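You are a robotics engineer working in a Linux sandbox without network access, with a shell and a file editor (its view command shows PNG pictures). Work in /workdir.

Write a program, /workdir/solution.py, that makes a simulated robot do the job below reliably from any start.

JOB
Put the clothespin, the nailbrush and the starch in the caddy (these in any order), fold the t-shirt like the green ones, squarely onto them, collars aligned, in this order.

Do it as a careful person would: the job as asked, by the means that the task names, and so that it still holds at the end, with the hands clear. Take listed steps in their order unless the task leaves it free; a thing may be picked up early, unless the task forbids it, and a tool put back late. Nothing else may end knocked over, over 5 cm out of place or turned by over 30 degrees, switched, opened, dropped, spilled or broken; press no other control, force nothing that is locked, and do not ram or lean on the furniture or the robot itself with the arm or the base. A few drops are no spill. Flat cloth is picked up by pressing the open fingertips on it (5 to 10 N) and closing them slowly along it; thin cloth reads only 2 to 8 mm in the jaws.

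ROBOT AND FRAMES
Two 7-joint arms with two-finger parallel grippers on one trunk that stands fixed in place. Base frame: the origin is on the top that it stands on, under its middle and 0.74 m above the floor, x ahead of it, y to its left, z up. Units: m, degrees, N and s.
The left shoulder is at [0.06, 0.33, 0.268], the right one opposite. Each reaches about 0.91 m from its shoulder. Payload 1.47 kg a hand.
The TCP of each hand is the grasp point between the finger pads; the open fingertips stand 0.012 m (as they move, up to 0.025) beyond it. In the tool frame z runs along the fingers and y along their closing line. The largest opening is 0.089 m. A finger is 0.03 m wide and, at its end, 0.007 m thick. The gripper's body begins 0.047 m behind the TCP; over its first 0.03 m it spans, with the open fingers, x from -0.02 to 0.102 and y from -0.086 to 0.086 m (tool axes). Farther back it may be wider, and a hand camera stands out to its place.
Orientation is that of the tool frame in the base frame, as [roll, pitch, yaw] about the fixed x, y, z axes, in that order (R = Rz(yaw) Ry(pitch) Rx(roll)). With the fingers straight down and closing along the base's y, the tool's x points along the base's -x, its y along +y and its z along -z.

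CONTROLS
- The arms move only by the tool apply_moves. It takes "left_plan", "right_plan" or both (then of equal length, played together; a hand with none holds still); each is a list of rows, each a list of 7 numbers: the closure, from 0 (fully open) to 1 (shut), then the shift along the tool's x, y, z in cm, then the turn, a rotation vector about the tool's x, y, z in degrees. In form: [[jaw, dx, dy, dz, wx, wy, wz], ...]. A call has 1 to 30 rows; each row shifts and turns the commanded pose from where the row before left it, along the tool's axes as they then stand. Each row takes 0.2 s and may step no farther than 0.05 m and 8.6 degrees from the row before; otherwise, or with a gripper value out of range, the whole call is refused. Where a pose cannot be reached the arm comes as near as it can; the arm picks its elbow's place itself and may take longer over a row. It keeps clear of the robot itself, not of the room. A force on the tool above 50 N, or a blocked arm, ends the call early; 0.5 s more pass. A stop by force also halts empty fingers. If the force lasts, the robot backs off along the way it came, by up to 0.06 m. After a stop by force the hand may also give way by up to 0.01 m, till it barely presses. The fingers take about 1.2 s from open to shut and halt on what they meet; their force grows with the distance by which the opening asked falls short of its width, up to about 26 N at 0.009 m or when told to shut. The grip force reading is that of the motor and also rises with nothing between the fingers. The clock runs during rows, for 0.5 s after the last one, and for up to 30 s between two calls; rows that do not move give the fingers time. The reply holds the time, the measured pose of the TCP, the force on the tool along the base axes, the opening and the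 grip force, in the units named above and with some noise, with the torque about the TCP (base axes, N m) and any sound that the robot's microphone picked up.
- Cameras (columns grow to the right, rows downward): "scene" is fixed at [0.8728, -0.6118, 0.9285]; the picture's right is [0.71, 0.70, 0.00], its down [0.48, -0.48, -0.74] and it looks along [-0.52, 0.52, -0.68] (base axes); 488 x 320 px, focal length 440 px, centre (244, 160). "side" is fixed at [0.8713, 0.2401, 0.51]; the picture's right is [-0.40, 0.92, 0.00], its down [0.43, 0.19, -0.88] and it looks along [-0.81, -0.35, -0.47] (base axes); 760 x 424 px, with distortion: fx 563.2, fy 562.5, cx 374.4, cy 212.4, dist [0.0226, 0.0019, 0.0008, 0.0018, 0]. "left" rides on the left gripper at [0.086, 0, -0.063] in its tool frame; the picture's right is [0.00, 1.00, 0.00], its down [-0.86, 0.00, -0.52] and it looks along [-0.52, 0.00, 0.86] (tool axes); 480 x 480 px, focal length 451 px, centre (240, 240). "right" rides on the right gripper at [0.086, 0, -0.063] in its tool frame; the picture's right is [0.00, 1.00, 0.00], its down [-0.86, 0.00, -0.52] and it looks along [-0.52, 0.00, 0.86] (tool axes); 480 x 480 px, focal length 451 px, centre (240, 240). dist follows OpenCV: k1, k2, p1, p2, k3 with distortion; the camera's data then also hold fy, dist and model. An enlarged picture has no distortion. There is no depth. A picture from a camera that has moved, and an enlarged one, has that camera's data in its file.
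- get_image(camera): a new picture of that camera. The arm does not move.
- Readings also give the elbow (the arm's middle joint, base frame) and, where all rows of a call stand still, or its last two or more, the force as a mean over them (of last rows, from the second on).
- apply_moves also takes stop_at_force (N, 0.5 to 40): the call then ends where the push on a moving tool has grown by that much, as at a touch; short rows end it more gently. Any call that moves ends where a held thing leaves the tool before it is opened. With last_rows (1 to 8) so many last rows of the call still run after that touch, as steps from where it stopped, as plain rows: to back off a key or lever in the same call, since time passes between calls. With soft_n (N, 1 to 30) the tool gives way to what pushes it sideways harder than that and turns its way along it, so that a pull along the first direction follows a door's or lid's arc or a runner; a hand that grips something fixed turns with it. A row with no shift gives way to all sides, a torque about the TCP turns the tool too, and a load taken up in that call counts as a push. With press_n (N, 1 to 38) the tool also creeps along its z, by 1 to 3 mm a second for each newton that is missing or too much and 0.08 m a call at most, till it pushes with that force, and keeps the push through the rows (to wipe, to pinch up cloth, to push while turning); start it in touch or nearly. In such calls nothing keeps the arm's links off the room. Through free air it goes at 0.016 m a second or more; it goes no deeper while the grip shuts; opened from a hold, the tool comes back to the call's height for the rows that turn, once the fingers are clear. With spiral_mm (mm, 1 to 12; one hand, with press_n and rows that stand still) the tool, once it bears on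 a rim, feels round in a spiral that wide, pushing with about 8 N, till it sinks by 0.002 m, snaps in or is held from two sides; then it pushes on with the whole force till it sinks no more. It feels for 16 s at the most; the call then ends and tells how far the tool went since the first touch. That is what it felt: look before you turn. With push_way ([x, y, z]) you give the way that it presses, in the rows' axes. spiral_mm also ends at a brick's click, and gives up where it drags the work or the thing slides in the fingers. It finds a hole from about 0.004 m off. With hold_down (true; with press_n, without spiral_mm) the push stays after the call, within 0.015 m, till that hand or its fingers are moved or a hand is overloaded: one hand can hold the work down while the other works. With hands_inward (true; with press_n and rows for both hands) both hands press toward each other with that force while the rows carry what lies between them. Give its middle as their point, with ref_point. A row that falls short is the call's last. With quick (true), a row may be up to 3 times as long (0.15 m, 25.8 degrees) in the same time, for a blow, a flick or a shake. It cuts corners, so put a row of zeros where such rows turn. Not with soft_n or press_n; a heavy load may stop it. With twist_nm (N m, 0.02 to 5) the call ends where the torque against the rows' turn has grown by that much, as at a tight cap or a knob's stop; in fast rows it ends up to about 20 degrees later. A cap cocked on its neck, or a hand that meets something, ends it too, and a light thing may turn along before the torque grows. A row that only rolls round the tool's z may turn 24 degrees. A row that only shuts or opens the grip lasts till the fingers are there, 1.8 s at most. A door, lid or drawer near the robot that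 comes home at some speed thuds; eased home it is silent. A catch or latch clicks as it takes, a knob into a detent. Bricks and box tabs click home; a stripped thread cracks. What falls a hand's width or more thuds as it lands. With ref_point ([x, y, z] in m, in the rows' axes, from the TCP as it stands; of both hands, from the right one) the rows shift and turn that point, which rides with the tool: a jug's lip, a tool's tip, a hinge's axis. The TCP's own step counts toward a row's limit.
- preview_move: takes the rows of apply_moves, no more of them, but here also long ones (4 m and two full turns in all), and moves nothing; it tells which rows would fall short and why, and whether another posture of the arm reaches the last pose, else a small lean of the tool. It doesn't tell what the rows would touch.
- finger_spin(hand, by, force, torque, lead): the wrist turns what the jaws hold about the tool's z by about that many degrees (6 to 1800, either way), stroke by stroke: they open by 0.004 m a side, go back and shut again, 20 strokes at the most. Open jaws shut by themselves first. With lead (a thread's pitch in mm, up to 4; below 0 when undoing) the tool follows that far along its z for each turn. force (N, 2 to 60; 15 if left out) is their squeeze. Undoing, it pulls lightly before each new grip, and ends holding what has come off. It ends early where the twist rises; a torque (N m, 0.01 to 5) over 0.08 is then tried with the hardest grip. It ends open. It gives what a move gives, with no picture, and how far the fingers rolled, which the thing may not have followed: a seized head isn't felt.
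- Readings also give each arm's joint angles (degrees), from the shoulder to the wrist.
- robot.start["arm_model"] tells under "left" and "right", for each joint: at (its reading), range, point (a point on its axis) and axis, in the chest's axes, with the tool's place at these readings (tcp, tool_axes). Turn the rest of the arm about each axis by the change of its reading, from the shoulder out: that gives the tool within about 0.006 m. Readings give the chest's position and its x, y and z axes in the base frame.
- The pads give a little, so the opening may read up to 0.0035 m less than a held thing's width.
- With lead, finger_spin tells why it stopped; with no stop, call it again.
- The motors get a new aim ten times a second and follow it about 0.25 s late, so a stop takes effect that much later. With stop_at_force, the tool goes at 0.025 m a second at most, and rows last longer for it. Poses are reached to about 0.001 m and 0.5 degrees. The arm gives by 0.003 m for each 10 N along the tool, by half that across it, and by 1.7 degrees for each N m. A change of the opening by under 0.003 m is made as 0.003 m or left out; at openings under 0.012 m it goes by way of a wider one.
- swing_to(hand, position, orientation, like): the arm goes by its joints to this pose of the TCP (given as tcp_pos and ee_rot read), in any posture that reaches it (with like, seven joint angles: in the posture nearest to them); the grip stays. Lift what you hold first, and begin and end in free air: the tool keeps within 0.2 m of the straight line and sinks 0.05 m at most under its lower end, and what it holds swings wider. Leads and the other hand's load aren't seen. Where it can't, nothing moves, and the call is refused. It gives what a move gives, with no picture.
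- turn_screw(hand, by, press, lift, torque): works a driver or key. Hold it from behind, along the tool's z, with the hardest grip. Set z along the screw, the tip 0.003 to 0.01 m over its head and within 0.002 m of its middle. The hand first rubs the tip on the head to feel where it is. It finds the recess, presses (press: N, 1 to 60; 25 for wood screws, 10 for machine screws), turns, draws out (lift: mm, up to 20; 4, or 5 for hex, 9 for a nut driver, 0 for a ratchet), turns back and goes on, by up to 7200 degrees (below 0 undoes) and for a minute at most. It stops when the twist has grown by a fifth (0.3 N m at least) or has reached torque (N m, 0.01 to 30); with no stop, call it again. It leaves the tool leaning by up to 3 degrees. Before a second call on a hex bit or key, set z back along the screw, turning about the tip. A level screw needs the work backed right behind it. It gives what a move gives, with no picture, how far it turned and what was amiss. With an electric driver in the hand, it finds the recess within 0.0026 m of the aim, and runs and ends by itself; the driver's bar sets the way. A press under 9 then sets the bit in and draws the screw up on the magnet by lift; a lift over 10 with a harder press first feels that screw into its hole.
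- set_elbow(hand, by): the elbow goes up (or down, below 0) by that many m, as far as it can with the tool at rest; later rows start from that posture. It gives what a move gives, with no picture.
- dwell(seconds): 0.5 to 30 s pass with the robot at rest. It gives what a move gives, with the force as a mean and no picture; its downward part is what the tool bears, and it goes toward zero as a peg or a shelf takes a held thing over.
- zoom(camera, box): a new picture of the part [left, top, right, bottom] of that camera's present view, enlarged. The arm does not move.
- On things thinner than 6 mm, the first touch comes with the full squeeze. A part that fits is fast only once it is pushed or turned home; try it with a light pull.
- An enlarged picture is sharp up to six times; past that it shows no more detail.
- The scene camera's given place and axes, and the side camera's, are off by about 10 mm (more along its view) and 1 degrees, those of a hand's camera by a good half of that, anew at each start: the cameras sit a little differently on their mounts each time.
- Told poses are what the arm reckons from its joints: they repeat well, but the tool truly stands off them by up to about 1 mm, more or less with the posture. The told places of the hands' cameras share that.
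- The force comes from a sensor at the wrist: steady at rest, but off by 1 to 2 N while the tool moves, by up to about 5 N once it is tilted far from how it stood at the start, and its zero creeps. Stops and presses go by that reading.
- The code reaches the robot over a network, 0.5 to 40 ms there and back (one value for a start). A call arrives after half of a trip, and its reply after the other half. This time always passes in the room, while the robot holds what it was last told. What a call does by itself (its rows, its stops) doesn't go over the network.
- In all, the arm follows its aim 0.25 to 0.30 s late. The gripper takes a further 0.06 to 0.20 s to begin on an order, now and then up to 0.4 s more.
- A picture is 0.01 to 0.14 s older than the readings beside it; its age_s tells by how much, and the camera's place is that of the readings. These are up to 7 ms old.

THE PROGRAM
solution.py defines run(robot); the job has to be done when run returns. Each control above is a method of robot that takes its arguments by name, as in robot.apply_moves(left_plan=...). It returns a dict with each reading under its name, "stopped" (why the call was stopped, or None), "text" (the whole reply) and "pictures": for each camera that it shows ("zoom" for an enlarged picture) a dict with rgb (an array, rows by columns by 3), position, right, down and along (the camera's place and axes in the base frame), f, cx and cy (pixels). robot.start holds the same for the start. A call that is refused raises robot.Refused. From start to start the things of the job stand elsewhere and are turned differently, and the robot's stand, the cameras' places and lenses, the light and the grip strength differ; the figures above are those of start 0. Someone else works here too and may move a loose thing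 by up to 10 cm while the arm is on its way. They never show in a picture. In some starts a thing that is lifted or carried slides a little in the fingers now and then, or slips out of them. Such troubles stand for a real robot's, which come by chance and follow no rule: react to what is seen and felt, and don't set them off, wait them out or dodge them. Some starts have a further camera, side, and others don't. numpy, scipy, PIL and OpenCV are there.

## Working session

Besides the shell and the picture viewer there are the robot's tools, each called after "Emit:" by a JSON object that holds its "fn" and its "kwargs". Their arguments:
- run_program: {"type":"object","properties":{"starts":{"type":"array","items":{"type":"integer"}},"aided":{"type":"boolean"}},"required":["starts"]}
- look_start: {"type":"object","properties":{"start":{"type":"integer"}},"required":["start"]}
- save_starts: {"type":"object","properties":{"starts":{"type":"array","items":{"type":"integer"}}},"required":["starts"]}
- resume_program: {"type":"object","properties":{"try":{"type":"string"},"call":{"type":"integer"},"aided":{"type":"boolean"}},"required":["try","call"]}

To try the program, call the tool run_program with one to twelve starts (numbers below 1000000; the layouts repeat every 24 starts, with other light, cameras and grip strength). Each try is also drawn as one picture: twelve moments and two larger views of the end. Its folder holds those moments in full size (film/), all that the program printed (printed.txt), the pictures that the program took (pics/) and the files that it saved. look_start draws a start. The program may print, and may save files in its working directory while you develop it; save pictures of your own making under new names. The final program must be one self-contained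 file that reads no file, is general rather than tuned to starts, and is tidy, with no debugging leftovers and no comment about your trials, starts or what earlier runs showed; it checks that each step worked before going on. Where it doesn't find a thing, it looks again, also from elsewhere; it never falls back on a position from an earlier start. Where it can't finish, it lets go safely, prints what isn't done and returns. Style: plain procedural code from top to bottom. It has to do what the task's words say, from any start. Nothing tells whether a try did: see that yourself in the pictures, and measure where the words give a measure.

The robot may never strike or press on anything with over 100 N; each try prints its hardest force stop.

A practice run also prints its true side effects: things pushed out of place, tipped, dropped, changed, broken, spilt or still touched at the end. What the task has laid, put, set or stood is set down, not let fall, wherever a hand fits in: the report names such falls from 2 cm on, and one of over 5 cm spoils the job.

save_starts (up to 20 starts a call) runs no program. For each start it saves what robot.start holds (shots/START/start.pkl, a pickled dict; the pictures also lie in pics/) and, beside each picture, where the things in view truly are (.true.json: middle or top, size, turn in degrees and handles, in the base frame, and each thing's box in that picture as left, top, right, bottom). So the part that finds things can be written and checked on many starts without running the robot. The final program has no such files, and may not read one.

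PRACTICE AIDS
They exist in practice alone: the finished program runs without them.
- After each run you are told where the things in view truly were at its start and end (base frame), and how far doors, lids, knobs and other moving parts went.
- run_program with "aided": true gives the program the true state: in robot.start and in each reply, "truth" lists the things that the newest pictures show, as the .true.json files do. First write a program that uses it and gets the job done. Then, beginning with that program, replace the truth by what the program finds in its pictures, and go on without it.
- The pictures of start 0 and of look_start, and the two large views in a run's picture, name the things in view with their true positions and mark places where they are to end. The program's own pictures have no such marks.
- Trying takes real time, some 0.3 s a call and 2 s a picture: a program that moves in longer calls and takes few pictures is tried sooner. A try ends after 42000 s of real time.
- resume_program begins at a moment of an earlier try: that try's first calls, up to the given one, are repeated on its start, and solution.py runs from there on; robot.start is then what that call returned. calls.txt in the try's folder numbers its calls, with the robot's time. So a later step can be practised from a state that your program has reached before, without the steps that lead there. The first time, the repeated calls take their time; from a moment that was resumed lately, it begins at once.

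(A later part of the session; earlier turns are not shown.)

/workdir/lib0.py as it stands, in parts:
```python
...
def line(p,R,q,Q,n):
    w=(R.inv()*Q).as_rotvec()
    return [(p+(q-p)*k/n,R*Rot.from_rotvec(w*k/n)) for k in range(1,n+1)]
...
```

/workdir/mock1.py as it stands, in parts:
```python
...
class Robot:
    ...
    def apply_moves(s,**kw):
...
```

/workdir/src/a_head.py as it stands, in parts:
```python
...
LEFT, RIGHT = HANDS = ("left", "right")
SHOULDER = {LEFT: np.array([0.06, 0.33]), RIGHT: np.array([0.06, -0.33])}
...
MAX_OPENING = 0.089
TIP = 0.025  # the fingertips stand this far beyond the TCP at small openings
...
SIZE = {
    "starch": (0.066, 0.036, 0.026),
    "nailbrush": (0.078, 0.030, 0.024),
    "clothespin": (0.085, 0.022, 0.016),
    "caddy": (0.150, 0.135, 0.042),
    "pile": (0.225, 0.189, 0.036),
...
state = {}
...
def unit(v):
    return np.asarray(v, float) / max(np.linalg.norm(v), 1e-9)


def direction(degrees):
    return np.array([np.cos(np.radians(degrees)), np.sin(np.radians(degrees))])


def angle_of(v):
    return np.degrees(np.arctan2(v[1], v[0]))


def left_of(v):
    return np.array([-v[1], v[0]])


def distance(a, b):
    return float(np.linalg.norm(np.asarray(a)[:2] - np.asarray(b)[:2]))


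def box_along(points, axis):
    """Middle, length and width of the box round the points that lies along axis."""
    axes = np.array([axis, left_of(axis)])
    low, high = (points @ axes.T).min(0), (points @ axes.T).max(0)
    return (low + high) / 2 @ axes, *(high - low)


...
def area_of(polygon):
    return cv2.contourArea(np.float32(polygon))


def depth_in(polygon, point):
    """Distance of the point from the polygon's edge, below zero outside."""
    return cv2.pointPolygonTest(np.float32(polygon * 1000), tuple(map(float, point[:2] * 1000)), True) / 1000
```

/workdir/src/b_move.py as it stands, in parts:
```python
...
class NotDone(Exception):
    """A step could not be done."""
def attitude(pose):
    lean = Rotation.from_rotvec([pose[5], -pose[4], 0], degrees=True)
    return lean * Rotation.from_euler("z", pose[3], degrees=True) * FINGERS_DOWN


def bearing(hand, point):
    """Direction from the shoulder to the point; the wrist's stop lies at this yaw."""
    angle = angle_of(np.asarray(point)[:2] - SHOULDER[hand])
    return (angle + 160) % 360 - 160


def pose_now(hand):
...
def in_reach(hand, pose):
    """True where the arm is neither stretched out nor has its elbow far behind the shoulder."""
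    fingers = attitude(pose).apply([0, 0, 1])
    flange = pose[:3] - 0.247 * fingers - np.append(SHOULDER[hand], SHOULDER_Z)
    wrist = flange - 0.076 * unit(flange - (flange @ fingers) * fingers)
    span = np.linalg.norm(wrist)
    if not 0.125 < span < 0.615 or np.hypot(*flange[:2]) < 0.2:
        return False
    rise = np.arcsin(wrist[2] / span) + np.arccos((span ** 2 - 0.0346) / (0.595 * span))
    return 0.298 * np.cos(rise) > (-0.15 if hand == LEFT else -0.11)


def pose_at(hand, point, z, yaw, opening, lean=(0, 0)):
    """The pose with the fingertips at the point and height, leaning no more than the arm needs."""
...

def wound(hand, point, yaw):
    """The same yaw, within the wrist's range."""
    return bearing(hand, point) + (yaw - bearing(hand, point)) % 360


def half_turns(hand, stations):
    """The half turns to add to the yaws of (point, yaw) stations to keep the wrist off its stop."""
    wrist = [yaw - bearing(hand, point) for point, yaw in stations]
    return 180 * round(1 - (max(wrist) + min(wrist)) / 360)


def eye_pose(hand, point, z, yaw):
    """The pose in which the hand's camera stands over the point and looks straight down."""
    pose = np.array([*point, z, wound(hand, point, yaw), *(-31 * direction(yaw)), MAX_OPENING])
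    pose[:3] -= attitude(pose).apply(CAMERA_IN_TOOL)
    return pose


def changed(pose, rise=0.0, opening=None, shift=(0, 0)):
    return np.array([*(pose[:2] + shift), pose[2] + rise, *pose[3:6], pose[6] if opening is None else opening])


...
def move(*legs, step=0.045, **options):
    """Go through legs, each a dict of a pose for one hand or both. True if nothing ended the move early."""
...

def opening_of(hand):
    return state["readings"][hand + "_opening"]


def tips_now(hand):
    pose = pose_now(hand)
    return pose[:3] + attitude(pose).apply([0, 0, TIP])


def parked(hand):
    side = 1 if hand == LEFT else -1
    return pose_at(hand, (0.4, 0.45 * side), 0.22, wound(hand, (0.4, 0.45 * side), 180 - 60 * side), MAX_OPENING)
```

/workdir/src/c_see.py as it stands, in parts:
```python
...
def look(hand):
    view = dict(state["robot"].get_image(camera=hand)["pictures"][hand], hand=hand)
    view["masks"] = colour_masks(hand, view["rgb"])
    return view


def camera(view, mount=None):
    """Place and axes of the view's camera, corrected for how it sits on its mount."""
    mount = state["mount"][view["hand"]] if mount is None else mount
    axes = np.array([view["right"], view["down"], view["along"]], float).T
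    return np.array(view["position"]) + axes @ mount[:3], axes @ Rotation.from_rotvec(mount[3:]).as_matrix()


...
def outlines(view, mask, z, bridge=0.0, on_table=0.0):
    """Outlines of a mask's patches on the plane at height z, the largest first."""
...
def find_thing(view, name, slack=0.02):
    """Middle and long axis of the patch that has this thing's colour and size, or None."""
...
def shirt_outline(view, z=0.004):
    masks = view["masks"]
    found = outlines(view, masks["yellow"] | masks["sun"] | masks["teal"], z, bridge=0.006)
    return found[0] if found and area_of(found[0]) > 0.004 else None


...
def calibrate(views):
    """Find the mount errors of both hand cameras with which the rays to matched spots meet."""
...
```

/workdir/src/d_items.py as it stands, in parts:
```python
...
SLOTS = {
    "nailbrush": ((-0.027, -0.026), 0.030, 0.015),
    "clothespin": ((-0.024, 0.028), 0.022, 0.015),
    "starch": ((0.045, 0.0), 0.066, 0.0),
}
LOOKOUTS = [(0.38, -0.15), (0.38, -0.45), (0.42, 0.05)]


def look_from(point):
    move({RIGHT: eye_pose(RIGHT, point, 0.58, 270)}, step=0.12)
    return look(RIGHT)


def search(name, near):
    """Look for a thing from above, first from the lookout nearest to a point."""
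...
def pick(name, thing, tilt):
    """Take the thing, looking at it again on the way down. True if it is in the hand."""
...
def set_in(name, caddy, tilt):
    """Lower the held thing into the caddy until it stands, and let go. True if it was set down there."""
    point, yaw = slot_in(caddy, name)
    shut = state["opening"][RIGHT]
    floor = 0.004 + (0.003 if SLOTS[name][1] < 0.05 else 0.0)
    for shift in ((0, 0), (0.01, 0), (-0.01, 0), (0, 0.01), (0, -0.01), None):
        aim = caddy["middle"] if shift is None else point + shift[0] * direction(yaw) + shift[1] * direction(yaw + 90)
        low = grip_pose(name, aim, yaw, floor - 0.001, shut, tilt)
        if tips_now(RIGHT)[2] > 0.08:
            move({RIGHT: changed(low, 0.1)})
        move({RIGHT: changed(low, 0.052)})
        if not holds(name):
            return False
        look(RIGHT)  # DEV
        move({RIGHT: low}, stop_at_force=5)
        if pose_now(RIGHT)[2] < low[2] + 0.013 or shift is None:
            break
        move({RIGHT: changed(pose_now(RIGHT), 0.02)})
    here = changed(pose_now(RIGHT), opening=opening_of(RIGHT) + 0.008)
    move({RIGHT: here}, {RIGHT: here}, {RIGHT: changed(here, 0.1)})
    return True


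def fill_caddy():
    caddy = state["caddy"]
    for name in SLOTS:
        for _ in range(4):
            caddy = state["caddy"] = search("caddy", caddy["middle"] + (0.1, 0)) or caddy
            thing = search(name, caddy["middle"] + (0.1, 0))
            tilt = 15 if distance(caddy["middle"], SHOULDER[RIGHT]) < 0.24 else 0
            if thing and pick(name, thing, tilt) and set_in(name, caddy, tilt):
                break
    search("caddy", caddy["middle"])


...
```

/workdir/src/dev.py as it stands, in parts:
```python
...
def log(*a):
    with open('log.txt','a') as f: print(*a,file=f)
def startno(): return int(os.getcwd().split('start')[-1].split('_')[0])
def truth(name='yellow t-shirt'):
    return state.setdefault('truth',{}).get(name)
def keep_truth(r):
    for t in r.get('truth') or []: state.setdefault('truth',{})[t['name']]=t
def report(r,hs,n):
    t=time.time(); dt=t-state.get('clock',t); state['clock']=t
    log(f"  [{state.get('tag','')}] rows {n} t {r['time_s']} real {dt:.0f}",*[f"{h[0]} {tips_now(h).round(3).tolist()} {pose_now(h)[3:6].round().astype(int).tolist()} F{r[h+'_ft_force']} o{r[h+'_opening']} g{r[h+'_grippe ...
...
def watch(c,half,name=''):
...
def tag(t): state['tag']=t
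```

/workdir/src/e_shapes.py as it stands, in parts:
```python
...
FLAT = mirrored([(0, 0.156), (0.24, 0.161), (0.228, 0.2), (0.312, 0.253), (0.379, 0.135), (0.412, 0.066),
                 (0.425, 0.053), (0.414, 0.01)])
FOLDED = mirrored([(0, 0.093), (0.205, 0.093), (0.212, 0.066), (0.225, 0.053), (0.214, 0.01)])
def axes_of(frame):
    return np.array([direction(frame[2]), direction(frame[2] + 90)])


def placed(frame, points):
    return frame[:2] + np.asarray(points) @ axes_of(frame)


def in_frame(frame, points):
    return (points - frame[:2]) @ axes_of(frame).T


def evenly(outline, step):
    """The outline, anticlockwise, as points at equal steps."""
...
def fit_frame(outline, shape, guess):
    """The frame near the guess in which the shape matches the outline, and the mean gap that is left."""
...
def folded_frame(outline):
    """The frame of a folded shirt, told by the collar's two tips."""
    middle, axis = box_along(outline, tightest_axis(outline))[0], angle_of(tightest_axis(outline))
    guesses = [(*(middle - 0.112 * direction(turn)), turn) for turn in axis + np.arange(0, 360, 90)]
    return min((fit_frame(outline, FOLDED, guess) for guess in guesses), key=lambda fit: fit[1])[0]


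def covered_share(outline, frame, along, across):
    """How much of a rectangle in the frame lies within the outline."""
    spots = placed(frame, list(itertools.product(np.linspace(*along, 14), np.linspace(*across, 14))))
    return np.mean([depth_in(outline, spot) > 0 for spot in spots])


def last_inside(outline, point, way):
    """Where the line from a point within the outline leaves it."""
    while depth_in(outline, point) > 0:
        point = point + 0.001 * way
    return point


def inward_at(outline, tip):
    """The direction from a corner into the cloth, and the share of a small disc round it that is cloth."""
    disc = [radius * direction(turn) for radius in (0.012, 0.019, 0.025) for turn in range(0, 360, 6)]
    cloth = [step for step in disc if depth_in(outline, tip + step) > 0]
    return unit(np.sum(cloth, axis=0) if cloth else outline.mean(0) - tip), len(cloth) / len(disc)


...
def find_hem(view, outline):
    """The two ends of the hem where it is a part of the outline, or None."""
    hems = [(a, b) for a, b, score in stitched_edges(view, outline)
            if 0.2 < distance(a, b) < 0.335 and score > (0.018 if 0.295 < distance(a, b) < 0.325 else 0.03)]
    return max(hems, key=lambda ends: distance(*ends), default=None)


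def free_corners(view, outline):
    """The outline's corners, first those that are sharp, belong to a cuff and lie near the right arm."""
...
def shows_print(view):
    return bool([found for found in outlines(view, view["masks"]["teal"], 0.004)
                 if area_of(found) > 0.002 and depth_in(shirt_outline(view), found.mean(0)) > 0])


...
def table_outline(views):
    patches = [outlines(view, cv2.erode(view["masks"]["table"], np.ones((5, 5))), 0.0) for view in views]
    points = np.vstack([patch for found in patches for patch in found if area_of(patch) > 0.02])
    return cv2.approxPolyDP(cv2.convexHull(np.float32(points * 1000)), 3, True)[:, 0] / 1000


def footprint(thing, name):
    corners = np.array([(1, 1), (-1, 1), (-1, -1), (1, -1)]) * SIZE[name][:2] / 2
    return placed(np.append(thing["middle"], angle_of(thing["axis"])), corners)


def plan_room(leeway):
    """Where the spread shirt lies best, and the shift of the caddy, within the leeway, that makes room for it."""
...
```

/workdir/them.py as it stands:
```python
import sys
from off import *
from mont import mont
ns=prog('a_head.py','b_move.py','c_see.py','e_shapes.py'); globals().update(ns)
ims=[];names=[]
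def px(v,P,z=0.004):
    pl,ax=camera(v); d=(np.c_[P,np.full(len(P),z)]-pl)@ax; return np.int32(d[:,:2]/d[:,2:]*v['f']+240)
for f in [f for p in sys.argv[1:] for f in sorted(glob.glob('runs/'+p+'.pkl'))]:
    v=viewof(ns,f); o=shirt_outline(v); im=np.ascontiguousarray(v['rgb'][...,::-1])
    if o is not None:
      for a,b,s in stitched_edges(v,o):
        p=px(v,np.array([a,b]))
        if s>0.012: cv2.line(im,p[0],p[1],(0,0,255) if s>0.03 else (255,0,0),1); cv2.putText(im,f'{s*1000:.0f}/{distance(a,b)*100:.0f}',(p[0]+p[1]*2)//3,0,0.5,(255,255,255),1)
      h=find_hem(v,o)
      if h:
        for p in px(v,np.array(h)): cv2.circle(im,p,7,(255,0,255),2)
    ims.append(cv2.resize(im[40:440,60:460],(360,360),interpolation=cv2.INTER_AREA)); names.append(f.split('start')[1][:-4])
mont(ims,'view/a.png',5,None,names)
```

View /workdir/view/a.png

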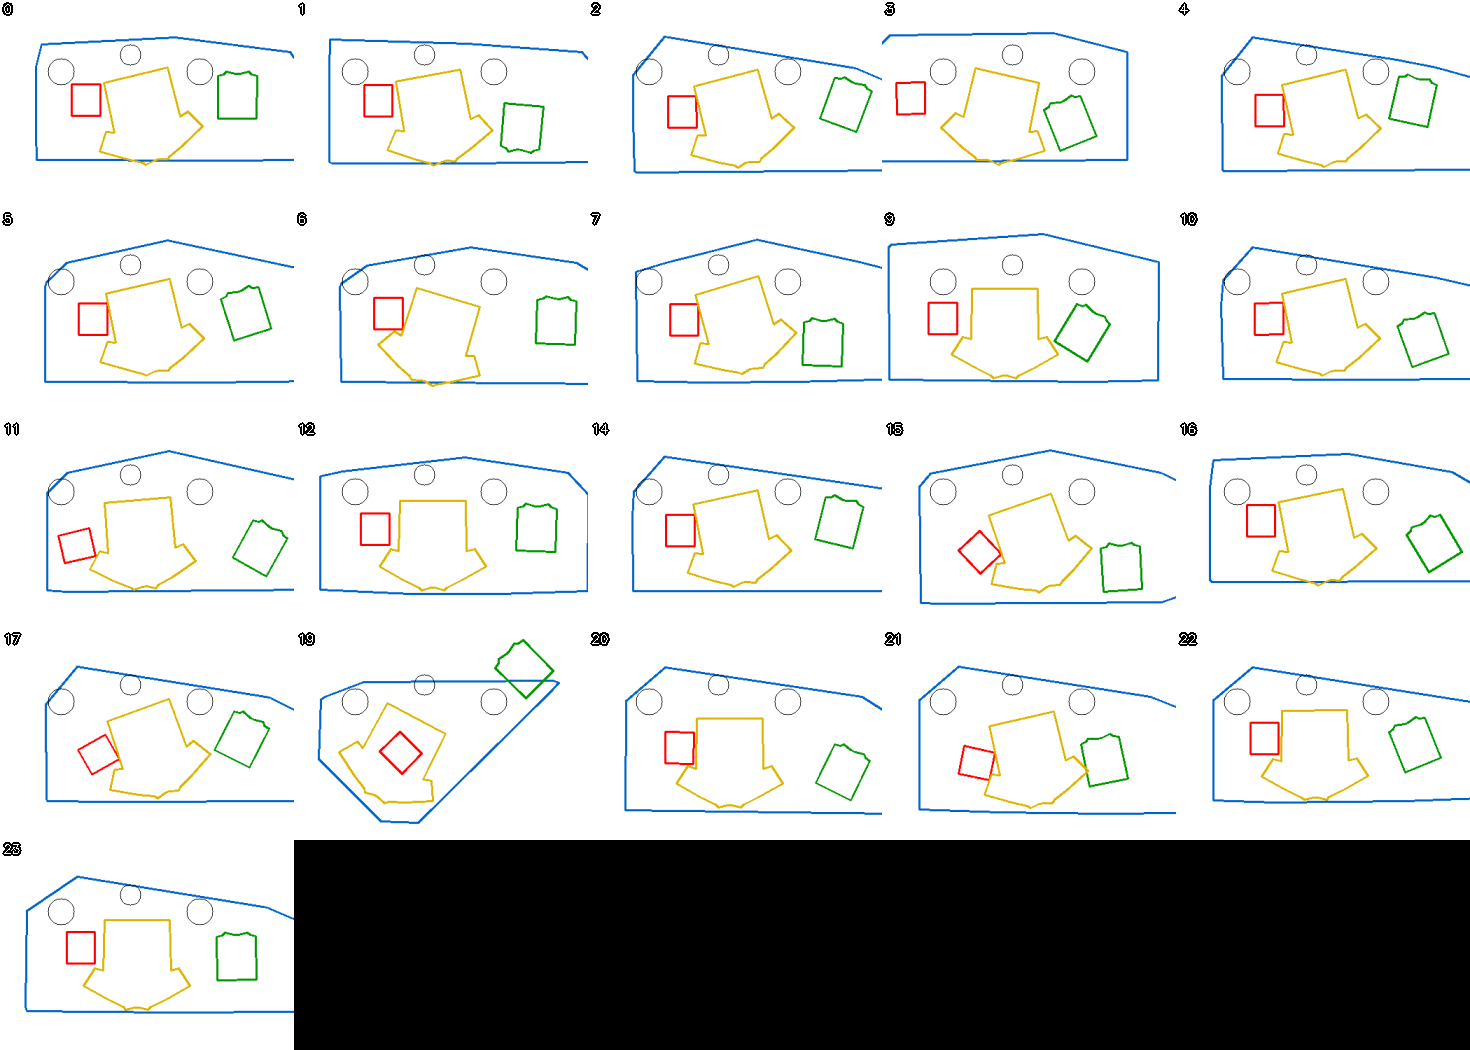

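```bash
cd /workdir
python3 - <<'E'
s=open('src/b_move.py').read()
s=s.replace("np.hypot(*flange[:2]) < 0.2:","np.hypot(*flange[:2]) < 0.188:")
s=s.replace('''def wound(hand''','''def pinch_pose(hand, point, z, yaw, opening, tilt=0):
    """A pose in which both fingertips come down at once: it leans only about the closing line."""
    changes = itertools.product(range(-36, 37, 3), range(-60, 61, 10))
    for extra, turn in sorted(changes, key=lambda change: abs(change[0]) + 0.4 * abs(change[1])):
        rise = 0.015 * abs(np.sin(np.radians(tilt + extra)))
        pose = np.array([*point, z + rise, yaw + turn, *((tilt + extra) * direction(yaw + turn)), opening])
        pose[:3] -= attitude(pose).apply([0, 0, TIP])
        if in_reach(hand, pose) and 15 < pose[3] - bearing(hand, point) < 345:
            return pose
    raise NotDone(f"the {hand} hand does not reach {np.round(point, 2)}")


def wound(hand''')
s=s.replace('''def opening_of(hand):''','''def carry(*legs, **options):
    if not move(*legs, **options):
        raise NotDone(f"a move ended early ({state['readings']['stopped'] or 'out of reach'})")


def round_shoulder(hand, start, end):
    """Points of a way from start to end that curves round the hand's shoulder, with the share gone at each."""
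    turns, radii = zip(*((bearing(hand, point), distance(point, SHOULDER[hand])) for point in (start, end)))
    shares = np.linspace(0, 1, 2 + int(abs(turns[1] - turns[0]) // 25))[1:]
    return [(SHOULDER[hand] + np.interp(share, (0, 1), radii) * direction(np.interp(share, (0, 1), turns)), share)
            for share in shares]


def travel(hand, pose):
    """Take one hand to a pose through free air."""
    now = pose_now(hand)
    move(*({hand: np.append(point, now[2:] + (pose[2:] - now[2:]) * share)}
           for point, share in round_shoulder(hand, now, pose)), step=0.13)


def raise_elbows():
    """The elbows sink as the arms work, until a joint meets its stop: lift them again."""
    for hand in HANDS:
        if abs(state["readings"][hand + "_joint angles"][2]) > 30:
            log("joints", hand, state["readings"][hand + "_joint angles"], state["readings"][hand + "_elbow"])  # DEV
            state["readings"] = state["robot"].set_elbow(hand=hand, by=0.2)
            log("raised", hand, state["readings"][hand + "_joint angles"], state["readings"][hand + "_elbow"], state["readings"]["time_s"], state["readings"]["text"][:150].replace("\\n", " "))  # DEV


def opening_of(hand):''')
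open('src/b_move.py','w').write(s)

s=open('src/c_see.py').read()
s=s.replace('''def camera(view, mount=None):''','''def look_down(hand, point, z):
    """A picture from straight above the point."""
    for yaw in sorted(bearing(hand, point) + np.arange(40, 321, 20), key=lambda yaw: abs(yaw - pose_now(hand)[3])):
        if in_reach(hand, eye_pose(hand, point, z, yaw)):
            travel(hand, eye_pose(hand, point, z, yaw))
            break
    return look(hand)


def camera(view, mount=None):''')
open('src/c_see.py','w').write(s)

s=open('src/d_items.py').read()
i=s.index('def fill_caddy')
s=s[:i]+'''def look_at_caddy():
    """Find the caddy again, and name the things that do not show in it."""
    for point in (state["caddy"]["middle"], *LOOKOUTS):
        view = look_from((max(point[0], 0.3), point[1]))
        caddy = find_thing(view, "caddy")
        if caddy:
            state["caddy"] = caddy
            inside = {name: sum(area_of(patch) for patch in outlines(view, view["masks"][name], 0.025, 0.008)
                                if depth_in(footprint(caddy, "caddy"), patch.mean(0)) > 0.008) for name in SLOTS}
            log("inside", {name: round(inside[name] / SIZE[name][0] / SIZE[name][1], 2) for name in SLOTS})  # DEV
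            return [name for name in SLOTS if inside[name] < 0.15 * SIZE[name][0] * SIZE[name][1]]
    raise NotDone("the caddy is not to be seen")


def fill_caddy():
    """Put in the things that lie on the table. Gives the names of those that did not get there."""
    failed = []
    for name in SLOTS:
        for _ in range(5):
            raise_elbows()
            look_at_caddy()
            thing = search(name, state["caddy"]["middle"] + (0.1, 0))
            tilt = 15 if distance(state["caddy"]["middle"], SHOULDER[RIGHT]) < 0.24 else 0
            if thing and pick(name, thing, tilt) and set_in(name, state["caddy"], tilt):
                break
        else:
            failed.append(name)
    return failed


def slide_caddy(shift):
    """Take the caddy by the rim of its far wall and slide it over the table."""
    caddy = state["caddy"]
    walls = [(caddy["middle"] + side * (size / 2 - 0.002) * axis, axis) for side in (1, -1)
             for size, axis in zip(SIZE["caddy"], (caddy["axis"], left_of(caddy["axis"])))]
    point, across = max(walls, key=lambda wall: distance(wall[0], SHOULDER[RIGHT]))
    yaw = angle_of(across) + 90
    low = pinch_pose(RIGHT, point, 0.031, yaw + half_turns(RIGHT, [(point, yaw)]), 0.03)
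    move({RIGHT: changed(low, 0.1)}, step=0.12)
    move({RIGHT: changed(low, 0.025)})
    if move({RIGHT: low}, stop_at_force=5):
        move({RIGHT: changed(low, opening=0)})
        move({RIGHT: changed(low, opening=0, shift=shift)}, step=0.01)
    here = changed(pose_now(RIGHT), opening=0.024)
    move({RIGHT: here}, {RIGHT: changed(here, 0.1)})


def look_at_pile(points):
    """Find the pile from above one of the points, and its frame from right above it."""
    for point in points:
        pile = find_thing(look_down(LEFT, point, 0.5), "pile", slack=0.035)
        if pile and distance(pile["middle"], point) > 0.04:
            pile = find_thing(look_down(LEFT, pile["middle"], 0.5), "pile", slack=0.035)
        if pile:
            state["pile"] = dict(pile, frame=folded_frame(pile["outline"]))
            log("pile", state["pile"]["frame"].round(3), pile["middle"].round(3), round(pile["misfit"], 3), truth("folded green t-shirt"))  # DEV
            return
    raise NotDone("the pile is not to be seen")


def survey():
    """Look over the table with both hand cameras, calibrate them, and find the caddy and the pile."""
    move({LEFT: eye_pose(LEFT, (0.38, 0.55), 0.58, 90), RIGHT: eye_pose(RIGHT, (0.38, -0.15), 0.58, 270)}, step=0.12)
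    views = [look(LEFT), look(RIGHT)]
    move({LEFT: eye_pose(LEFT, (0.36, 0.15), 0.6, 90), RIGHT: eye_pose(RIGHT, (0.38, -0.45), 0.58, 270)}, step=0.12)
    views += [look(LEFT), look(RIGHT)]
    heaps = [outline for outline in (shirt_outline(view, 0.02) for view in views) if outline is not None]
    heap = max(heaps, key=area_of).mean(0) if heaps else (0, 0)
    spots = {LEFT: np.array([max(heap[0], 0.33), max(heap[1], 0.1)]), RIGHT: np.array([0.38, min(heap[1] - 0.3, -0.2)])}
    for yaw in (90, 180, 270):
        move({hand: pose_at(hand, spot - 0.08 * direction(yaw), 0.26, wound(hand, spot, yaw), MAX_OPENING)
              for hand, spot in spots.items()}, step=0.12)
        views += [look(LEFT), look(RIGHT)]
    calibrate(views)
    state["table"] = table_outline(views[:4])
    caddies, piles = ([found for found in (find_thing(view, name, 0.035) for view in views[:4]) if found]
                      for name in ("caddy", "pile"))
    state["caddy"] = min(caddies, key=lambda found: found["misfit"], default=dict(middle=np.array(LOOKOUTS[0])))
    look_at_pile([pile["middle"] for pile in piles] + PILE_LOOKOUTS)
    travel(LEFT, parked(LEFT))


'''
s=s.replace('''LOOKOUTS = [(0.38, -0.15), (0.38, -0.45), (0.42, 0.05)]
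''','''LOOKOUTS = [(0.38, -0.15), (0.38, -0.45), (0.42, 0.05)]
PILE_LOOKOUTS = [(0.33, 0.3), (0.25, 0.58), (-0.05, 0.58)]
''').replace('''def look_from(point):
    move({RIGHT: eye_pose(RIGHT, point, 0.58, 270)}, step=0.12)
''','''def look_from(point):
    move({RIGHT: eye_pose(RIGHT, point, 0.58, 270)}, step=0.13)
''').replace('''        look(RIGHT)  # DEV
''','')
open('src/d_items.py','w').write(s)
E
cat > src/f_cloth.py <<'E'
# ---------------------------------------------------------------- handling cloth

JAWS = 0.034  # the opening for a pinch
INSET = 0.014  # a pinch's middle lies this far inside the cloth's edge
PILE_TOP = 0.042


def holding(hand):
    return state["opening"][hand] == 0 and opening_of(hand) > 0.0005


def pinch(poses, force=6):
    """Come down on the cloth from above, press the open fingertips on it and close them."""
    carry({hand: changed(poses[hand], 0.11) if hand in poses else parked(hand) for hand in HANDS
           if hand in poses or not holding(hand)}, step=0.13)
    carry(poses)
    plans = {hand + "_plan": [[1 - pose[6] / MAX_OPENING] + [0] * 6] * 2 + [[1] + [0] * 6] for hand, pose in poses.items()}
    state["readings"] = state["robot"].apply_moves(**plans, press_n=force)
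    state["opening"].update({hand: 0 for hand in poses})
    report(state["readings"], list(poses), 3)  # DEV
    if not all(map(holding, poses)):
        release(poses)
        raise NotDone("a pinch missed the cloth")


def release(hands, shift=(0, 0)):
    """Open the fingers a little and draw them back out of the cloth."""
    opened = {hand: changed(pose_now(hand), opening=max(0.026, opening_of(hand) + 0.018)) for hand in hands}
    back = {hand: changed(pose, 0.03, shift=shift - 0.03 * attitude(pose).apply([0, 0, 1])[:2])
            for hand, pose in opened.items()}
    move(opened, back, {hand: changed(pose, 0.08) for hand, pose in back.items()})


def abreast(frame, along, z, span, lean=0):
    """Poses of both shut hands side by side across a frame, their cameras turned inward."""
    apart = np.clip(250 * (0.25 - span), 0, 20)
    return {hand: pose_at(hand, placed(frame, (along, side * span / 2)), z, frame[2] + 180 - 90 * side, 0,
                          (lean, -side * apart) @ axes_of(frame))
            for hand, side in zip(HANDS, (1, -1))}


def tension():
    pull = np.subtract(state["readings"]["right_ft_force"], state["readings"]["left_ft_force"])
    return pull @ unit(tips_now(LEFT) - tips_now(RIGHT)) / 2


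def stretch(frame, along, z, span, most):
    """Part the hands until the cloth between them is taut. Gives the span at which it just is."""
    slack = tension()
    while span < most:
        span = min(span + 0.03, most)
        carry(abreast(frame, along, z, span))
        if tension() > slack + 0.9:
            return span - 0.015
    return span


def overview():
    """The shirt from high above the place where it is worked on."""
    work = state["work"]
    move({LEFT: eye_pose(LEFT, placed(work, (0.24, 0.03)), 0.66, work[2] + 90), RIGHT: parked(RIGHT)}, step=0.13)
    raise_elbows()
    view = look(LEFT)
    t = truth(); log("truth", t and (t["own_corners"], t["neck"], t["lies_open"], t["top_z"]))  # DEV
    return view, shirt_outline(view)


# ---------------------------------------------------------------- spreading the shirt

def lay_by_ends(outline, corner):
    """Hang the shirt by a corner, take its lowest point too, stretch it and lay it down: that bares the hem."""
    work, inward = state["work"], inward_at(outline, corner)[0]
    point, yaw = corner + 0.016 * inward, angle_of(inward)
    pinch({RIGHT: pinch_pose(RIGHT, point, 0.01, yaw + half_turns(RIGHT, [(point, yaw)]), JAWS)})
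    top, middle, low = placed(work, [(0.26, 0.13), (0.255, 0.05), (0.245, -0.13)])
    way, yaw = unit(top - low), work[2] + 270
    carry({RIGHT: changed(pose_now(RIGHT), 0.15)}, {RIGHT: pose_at(RIGHT, top, 0.54, yaw, 0)}, step=0.1)
    carry({RIGHT: pose_at(RIGHT, middle, 0.43, yaw, 0)},
          {RIGHT: pose_at(RIGHT, low, 0.24, yaw, 0, 15 * way), LEFT: eye_pose(LEFT, top, 0.5, work[2] + 90)})
    tail = shirt_outline(look(LEFT))
    if tail is None or (tail @ way).max() < low @ way + 0.03:
        raise NotDone("no end of the shirt trails on the table")
    tail = tail[np.argsort(-np.linalg.norm(tail - (low - 0.1 * way), axis=1) * ((tail - low) @ way > 0))]
    point = tail[0] + 0.016 * unit(tail[np.linalg.norm(tail - tail[0], axis=1) < 0.03].mean(0) - tail[0])
    t = truth(); log("tail", tail[0].round(3), t and t["own_corners"])  # DEV
    short = max(0, 0.17 - distance(point, low))
    carry({RIGHT: pose_at(RIGHT, low - short * way, 0.24 - short, yaw, 0, 25 * way)})
    pinch({LEFT: pinch_pose(LEFT, point, 0.008, angle_of(point - low + 0.1 * way), JAWS)})
    carry({LEFT: changed(pose_now(LEFT), 0.12, shift=0.04 * way)}, abreast(work, 0.39, 0.38, 0.31), step=0.08)
    span = stretch(work, 0.39, 0.38, 0.31, 0.5)
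    log("span", span)  # DEV
    carry(*(abreast(work, along, z, min(span, most)) for along, z, most in
            ((0.33, 0.29, 0.5), (0.19, 0.17, 0.37), (0.08, 0.07, 0.32), (0.035, 0.016, 0.28))))
    release(HANDS)


def lay_by_hem(start, end):
    """Hang the shirt by the hem's corners and draw it onto the table toward the robot, the collar trailing."""
    work, along = state["work"], unit(end - start)
    ends = [start + 0.018 * along + 0.012 * left_of(along), end - 0.018 * along + 0.012 * left_of(along)]
    right, left = sorted(ends, key=lambda point: in_frame(work, point)[1])
    span = distance(left, right)
    taken = np.append((left + right) / 2, (angle_of(left - right) + 90 - work[2]) % 360 - 180 + work[2])
    apart = np.clip(250 * (0.25 - span), 0, 20)
    pinch({LEFT: pinch_pose(LEFT, left, 0.006, taken[2] + 90, JAWS, -apart),
           RIGHT: pinch_pose(RIGHT, right, 0.006, taken[2] + 270, JAWS, -apart)})
    path = V["lay"]
    hung = np.append(placed(work, (path[0][0], 0)), work[2])
    carry(*(abreast(taken + (hung - taken) * share, 0, z, span)
            for share, z in ((0, 0.08), (0.25, 0.24), (0.6, 0.4), (1, path[0][1]))), step=0.07)
    if span < 0.262:
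        span = stretch(hung, 0, path[0][1], span, 0.278)
    watch([*hung[:2], 0.25], 0.35, "held")  # DEV
    carry(*(abreast(work, along, z, span, lean) for along, z, lean in path[1:]), step=V["speed"])
    release(HANDS, -0.012 * direction(work[2]))


def flat_frame(outline):
    """The shirt's frame if its body and collar lie spread out at the working place, else None."""
    frame, gap = fit_frame(outline, FLAT, state["work"])
    body = covered_share(outline, frame, (0.035, 0.35), (-0.135, 0.135))
    collar = covered_share(outline, frame, (0.35, 0.39), (-0.07, 0.07))
    log("flat", frame.round(3), "work", state["work"].round(3), "gap", round(gap, 4), "body", body, "collar", collar)  # DEV
    near = distance(frame, state["work"]) < 0.06 and abs(frame[2] - state["work"][2]) < 15
    return frame if near and body > 0.92 and collar > 0.7 else None


# ---------------------------------------------------------------- folding

def fold_over(crease, way, end_height, turns=(0, 0)):
    """Carry the pinched points on arcs across the crease, which runs through a point at right angles to the way."""
    taken = {hand: (tips_now(hand)[:2], pose_now(hand)[3]) for hand in HANDS}
    legs = []
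    for share in np.linspace(0, 1, 8)[1:]:
        legs.append({})
        for (hand, (point, yaw)), turn in zip(taken.items(), turns):
            radius = (crease - point) @ way
            z = 0.008 + (end_height - 0.008) * share + V["arc"] * radius * np.sin(np.pi * share)
            legs[-1][hand] = pose_at(hand, point + radius * (1 - np.cos(np.pi * share)) * way, z,
                                     yaw + turn * share, 0, -V["lean"] * share * way)
    carry(*legs)
    release(HANDS)


def fold_side(outline, frame, side):
    """Fold a side of the face-down shirt in, with its sleeve."""
    near, far = HANDS[::side]
    outward = side * direction(frame[2] + 90)
    sleeve = outline[in_frame(frame, outline)[:, 0] > 0.22]
    points = {near: last_inside(outline, placed(frame, (0.05, 0)), outward) - INSET * outward,
              far: sleeve[np.argmax(sleeve @ outward)] - 0.017 * outward}
    log("side", side, {h: in_frame(frame, p).round(3).tolist() for h, p in points.items()})  # DEV
    pinch({hand: pinch_pose(hand, point, 0.006, frame[2] + 180, JAWS) for hand, point in points.items()})
    fold_over(frame[:2] + V["crease"] * outward, -outward, 0.016)


def fold_across(outline, frame):
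    """Fold the hem's end of the strip over toward the collar."""
    poses = {}
    for hand, side in zip(HANDS, (1, -1)):
        outward = direction(frame[2] + 135 * side)
        corner = outline[np.argmax(outline @ outward)]
        poses[hand] = pinch_pose(hand, corner - 0.017 * outward, 0.008, frame[2] + 180 + 45 * side, JAWS)
        log("corner", in_frame(frame, corner).round(3))  # DEV
    pinch(poses)
    fold_over(placed(frame, (0.19, 0)), direction(frame[2]), 0.022, (40, -40))


def refit(outline, frame, sides):
    shape = evenly(FLAT, 0.005)
    shape[:, 1] = shape[:, 1].clip(-0.094 if -1 in sides else -1, 0.094)
    frame, gap = fit_frame(outline, shape, frame)
    local = in_frame(frame, evenly(outline, 0.002))  # DEV
    bins = [local[np.abs(local[:, 0] - s) < 0.02, 1] for s in np.arange(0.03, 0.4, 0.04)]  # DEV
    log("refit", frame.round(3), round(gap, 4), "s", local[:, 0].min().round(3), local[:, 0].max().round(3), [(int(b.min() * 1000), int(b.max() * 1000)) for b in bins if len(b)])  # DEV
    return frame


# ---------------------------------------------------------------- onto the pile

# The way of the fingertips as they lay the hanging shirt down: how far from the pile's spine toward its
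# collar, how high over its top, and how far they lean.
LAYING = [(0.225, 0.235, 0), (0.2, 0.19, 3), (0.145, 0.15, 12), (0.075, 0.085, 22), (0.028, 0.036, 28), (0.008, 0.016, 30)]


def put_on_pile(outline, frame):
    """Lift the folded shirt by its spine and lay it on the pile like a page, so that its front comes up."""
    pile, ahead = state["pile"]["frame"], direction(frame[2])
    middle = box_along(outline, ahead)[0]
    point = last_inside(outline, middle, -ahead) + V["inset"] * ahead
    turn = (pile[2] - frame[2]) % 360 - 180
    above = placed(pile, (LAYING[0][0], 0))
    yaw = frame[2] + 90
    yaw += half_turns(LEFT, [(point, yaw), (above, yaw + turn), (pile[:2], yaw + turn)])
    pinch({LEFT: pinch_pose(LEFT, point, 0.014, yaw, V["jaws"])}, force=8)
    look(LEFT)  # DEV
    height, lifted = PILE_TOP + LAYING[0][1], point + 0.12 * ahead
    carry({LEFT: pose_at(LEFT, point + 0.025 * ahead, 0.08, yaw, 0)}, {LEFT: pose_at(LEFT, lifted, height, yaw, 0)},
          *({LEFT: pose_at(LEFT, spot, height, yaw + turn * share, 0)} for spot, share in round_shoulder(LEFT, lifted, above)))
    watch([*above, 0.15], 0.22, "over")  # DEV
    carry(*({LEFT: pose_at(LEFT, placed(pile, (along, 0)), PILE_TOP + z, yaw + turn, 0, lean * direction(pile[2]))}
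            for along, z, lean in LAYING), step=0.035)
    release([LEFT])


E
cat > src/x008.py <<'E'
V = {}
def two_hand(outline, frame):
    pile, ahead = state["pile"]["frame"], direction(frame[2]); m, length, width = box_along(outline, ahead)
    half = min(width, 0.2) / 2 - 0.02
    pts = {h: last_inside(outline, m + s * half * left_of(ahead), -ahead) + V["inset"] * ahead for h, s in zip(HANDS, (1, -1))}
    def poses(f, z, lean=0):
        return {h: pose_at(h, placed(f, (0, s * half)), z, f[2] + 270, 0, np.array([-lean, t]) @ axes_of(f)) for h, s, t in zip(HANDS, (1, -1), (-8, 12))}
    for off in np.arange(0, 0.4, 0.02):
        try:
            legs = [poses(np.append(placed(pile, (along, off)), pile[2] % 360 - 180), (PILE_TOP if off < 0.17 else 0) + z, lean * 0.7) for along, z, lean in LAYING]
        except NotDone: continue
        if max(np.linalg.norm(l[RIGHT][4:6]) for l in legs) < V["most"] and min(distance(l[RIGHT], SHOULDER[LEFT]) for l in legs) > 0.15: break
    else: return None
    log("offset", off)
    pinch({h: pinch_pose(h, pts[h], 0.014, frame[2] + 270, V["jaws"], t) for h, t in zip(HANDS, (8, -12))}, 8)
    f0 = np.append(sum(pts.values()) / 2, frame[2]); f1 = np.append(placed(f0, (0.1, 0)), frame[2]); f2 = np.append(placed(pile, (LAYING[0][0], off)), pile[2] % 360 - 180)
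    H = PILE_TOP + LAYING[0][1]
    carry(poses(f0 + (f1 - f0) * 0.25, 0.08), poses(f1, H), *[poses(f1 + (f2 - f1) * k / 4, H) for k in (1, 2, 3, 4)])
    watch([*f2[:2], 0.15], 0.22, "over")
    carry(*legs, step=0.035); release(HANDS)
    now = pose_now(RIGHT); move({RIGHT: changed(now, 0.05, shift=(0.05, -0.2))}, {RIGHT: parked(RIGHT)}, step=0.12)
    return off
def result():
    pile = state["pile"]["frame"]; o = shirt_outline(look_down(LEFT, state["pile"]["middle"], 0.5), PILE_TOP + 0.01)
    l = in_frame(pile, o); f, gap = fit_frame(o, FOLDED, pile)
    log("result", l.min(0).round(3), l.max(0).round(3), "fill", round(area_of(o) / np.prod(np.ptp(l, axis=0)), 3), "fit", in_frame(pile, f[:2]).round(3), round(f[2] - pile[2], 1), round(gap, 4), truth())
    watch([*state["pile"]["middle"], 0.04], 0.17)
    return o
def drag(o):
    pile = state["pile"]["frame"]; m, length, width = box_along(o, direction(pile[2])); way = direction(pile[2] - 90)
    p = last_inside(o, m, way) - V["inset"] * way; shift = placed(pile, (0.112, -0.094)) - V["inset"] * way - p + 0.008 * way
    on = abs(in_frame(pile, p)[1]) < 0.094; yaw = pile[2]; yaw += half_turns(LEFT, [(p, yaw), (p + shift, yaw)])
    pinch({LEFT: pinch_pose(LEFT, p, (PILE_TOP if on else 0) + 0.02, yaw, V["jaws"])}, 6)
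    carry({LEFT: pose_at(LEFT, p + (0.2 * shift if on else 0), PILE_TOP + (0.025 if on else 0.06), yaw, 0)}, {LEFT: pose_at(LEFT, p + shift * 0.85, PILE_TOP + 0.025, yaw, 0)}, {LEFT: pose_at(LEFT, p + shift, PILE_TOP + 0.012, yaw, 0)}, step=0.025)
    release([LEFT])
LAYS = {"A": [(0.54, 0.46, 0), (0.49, 0.37, 0), (0.33, 0.22, 0), (0.15, 0.08, 5), (0.06, 0.03, 10), (0.02, 0.014, 10)],
        "B": [(0.5, 0.47, 0), (0.41, 0.41, 0), (0.25, 0.26, 0), (0.12, 0.11, 5), (0.05, 0.035, 10), (0.02, 0.014, 10)]}
def recover():
    work = state["work"]; hands = [h for h in HANDS if holding(h)]
    if len(hands) == 2: move(abreast(work, 0.3, 0.3, 0.25), abreast(work, 0.15, 0.05, 0.25))
    elif hands:
        h = hands[0]; yaw = pose_now(h)[3]; other = HANDS[h == LEFT]
        move({other: changed(pose_now(other), 0.05)}, {other: parked(other)}, step=0.1)
        move({h: pose_at(h, placed(work, (0.25, 0.05)), 0.45, yaw, 0)}, {h: pose_at(h, placed(work, (0.2, 0)), 0.06, yaw, 0)})
    if hands: release(hands)
def run(robot):
    state.update(robot=robot, readings=robot.start, opening={h: MAX_OPENING for h in HANDS}, mount={h: np.zeros(6) for h in HANDS}, greys={h: np.zeros((0, 3)) for h in HANDS}); keep_truth(robot.start)
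    k = startno() // 24 % 12; t0 = time.time()
    V.update(lay=LAYS["AB"[k % 2]], speed=0.045, arc=(0.8, 0.65)[k // 2 % 2], lean=25, crease=(0.104, 0.098)[k // 4 % 2], hands=(1, 2, 1)[k % 3], most=(60, 40)[k // 6])
    V.update([dict(inset=0.014, jaws=0.04), dict(inset=0.02, jaws=0.06)][k // 3 % 2])
    log(k, V)
    try:
        tag("survey"); survey()
        tag("items"); log("failed", fill_caddy(), look_at_caddy())
        tag("room"); state["work"], shift = plan_room(0.04); log("room", state["work"].round(3), shift.round(3), state["caddy"]["middle"].round(3), truth("caddy"))
        if np.linalg.norm(shift) > 0.008:
            slide_caddy(shift); log(look_at_caddy()); state["work"] = plan_room(0)[0]; log("room", state["work"].round(3), state["caddy"]["middle"].round(3), truth("caddy"))
        if QUICK:
            tag("heap"); view, outline = overview(); log(free_corners(view, outline)[0]); look_at_pile([state["pile"]["middle"]]); travel(LEFT, parked(LEFT)); return
        hems = 0
        for i in range(6):
            tag(f"o{i}"); view, outline = overview()
            frame = flat_frame(outline) if i else None
            if frame is not None: break
            if time.time() - t0 > 4500: return
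            hem = find_hem(view, outline) if i and hems < 2 else None
            try:
                if hem is None: hems = 0; tag(f"ends{i}"); lay_by_ends(outline, free_corners(view, outline)[0])
                else: hems += 1; tag(f"hem{i}"); lay_by_hem(*hem)
            except NotDone as e: log("NOTDONE", e); recover()
            V["lay"] = LAYS["AB"[(k + hems) % 2]]
        log("print", shows_print(view))
        for sides in ((1,), (1, -1)):
            tag(f"side{len(sides)}")
            for _ in range(2):
                try: fold_side(outline, frame, sides[-1]); break
                except NotDone as e: log("NOTDONE", e); release(HANDS); view, outline = overview()
            view, outline = overview(); frame = refit(outline, frame, sides)
        tag("cross")
        for _ in range(2):
            try: fold_across(outline, frame); break
            except NotDone as e: log("NOTDONE", e); release(HANDS); view, outline = overview()
        view, outline = overview(); outline = shirt_outline(view, 0.01); l = in_frame(frame, outline); log("bundle", l.min(0).round(3), l.max(0).round(3)); watch([*outline.mean(0), 0.02], 0.17)
        tag("move"); off = two_hand(outline, frame) if V["hands"] == 2 else None
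        if off is None: put_on_pile(outline, frame)
        tag("end"); o = result()
        if off: tag("drag"); drag(o); result()
    except Exception:
        log(traceback.format_exc())
E
echo "QUICK = True" > src/q1.py; echo "QUICK = False" > src/q0.py
cat > b.sh <<'E'
#!/bin/bash
cd /workdir; ./build.sh solution.py a_head.py b_move.py c_see.py e_shapes.py d_items.py f_cloth.py dev.py "$@"; python3 -c "import ast;ast.parse(open('/workdir/solution.py').read())"
E
chmod +x b.sh; ./b.sh q0.py x008.py
```

```text
(no output)
```

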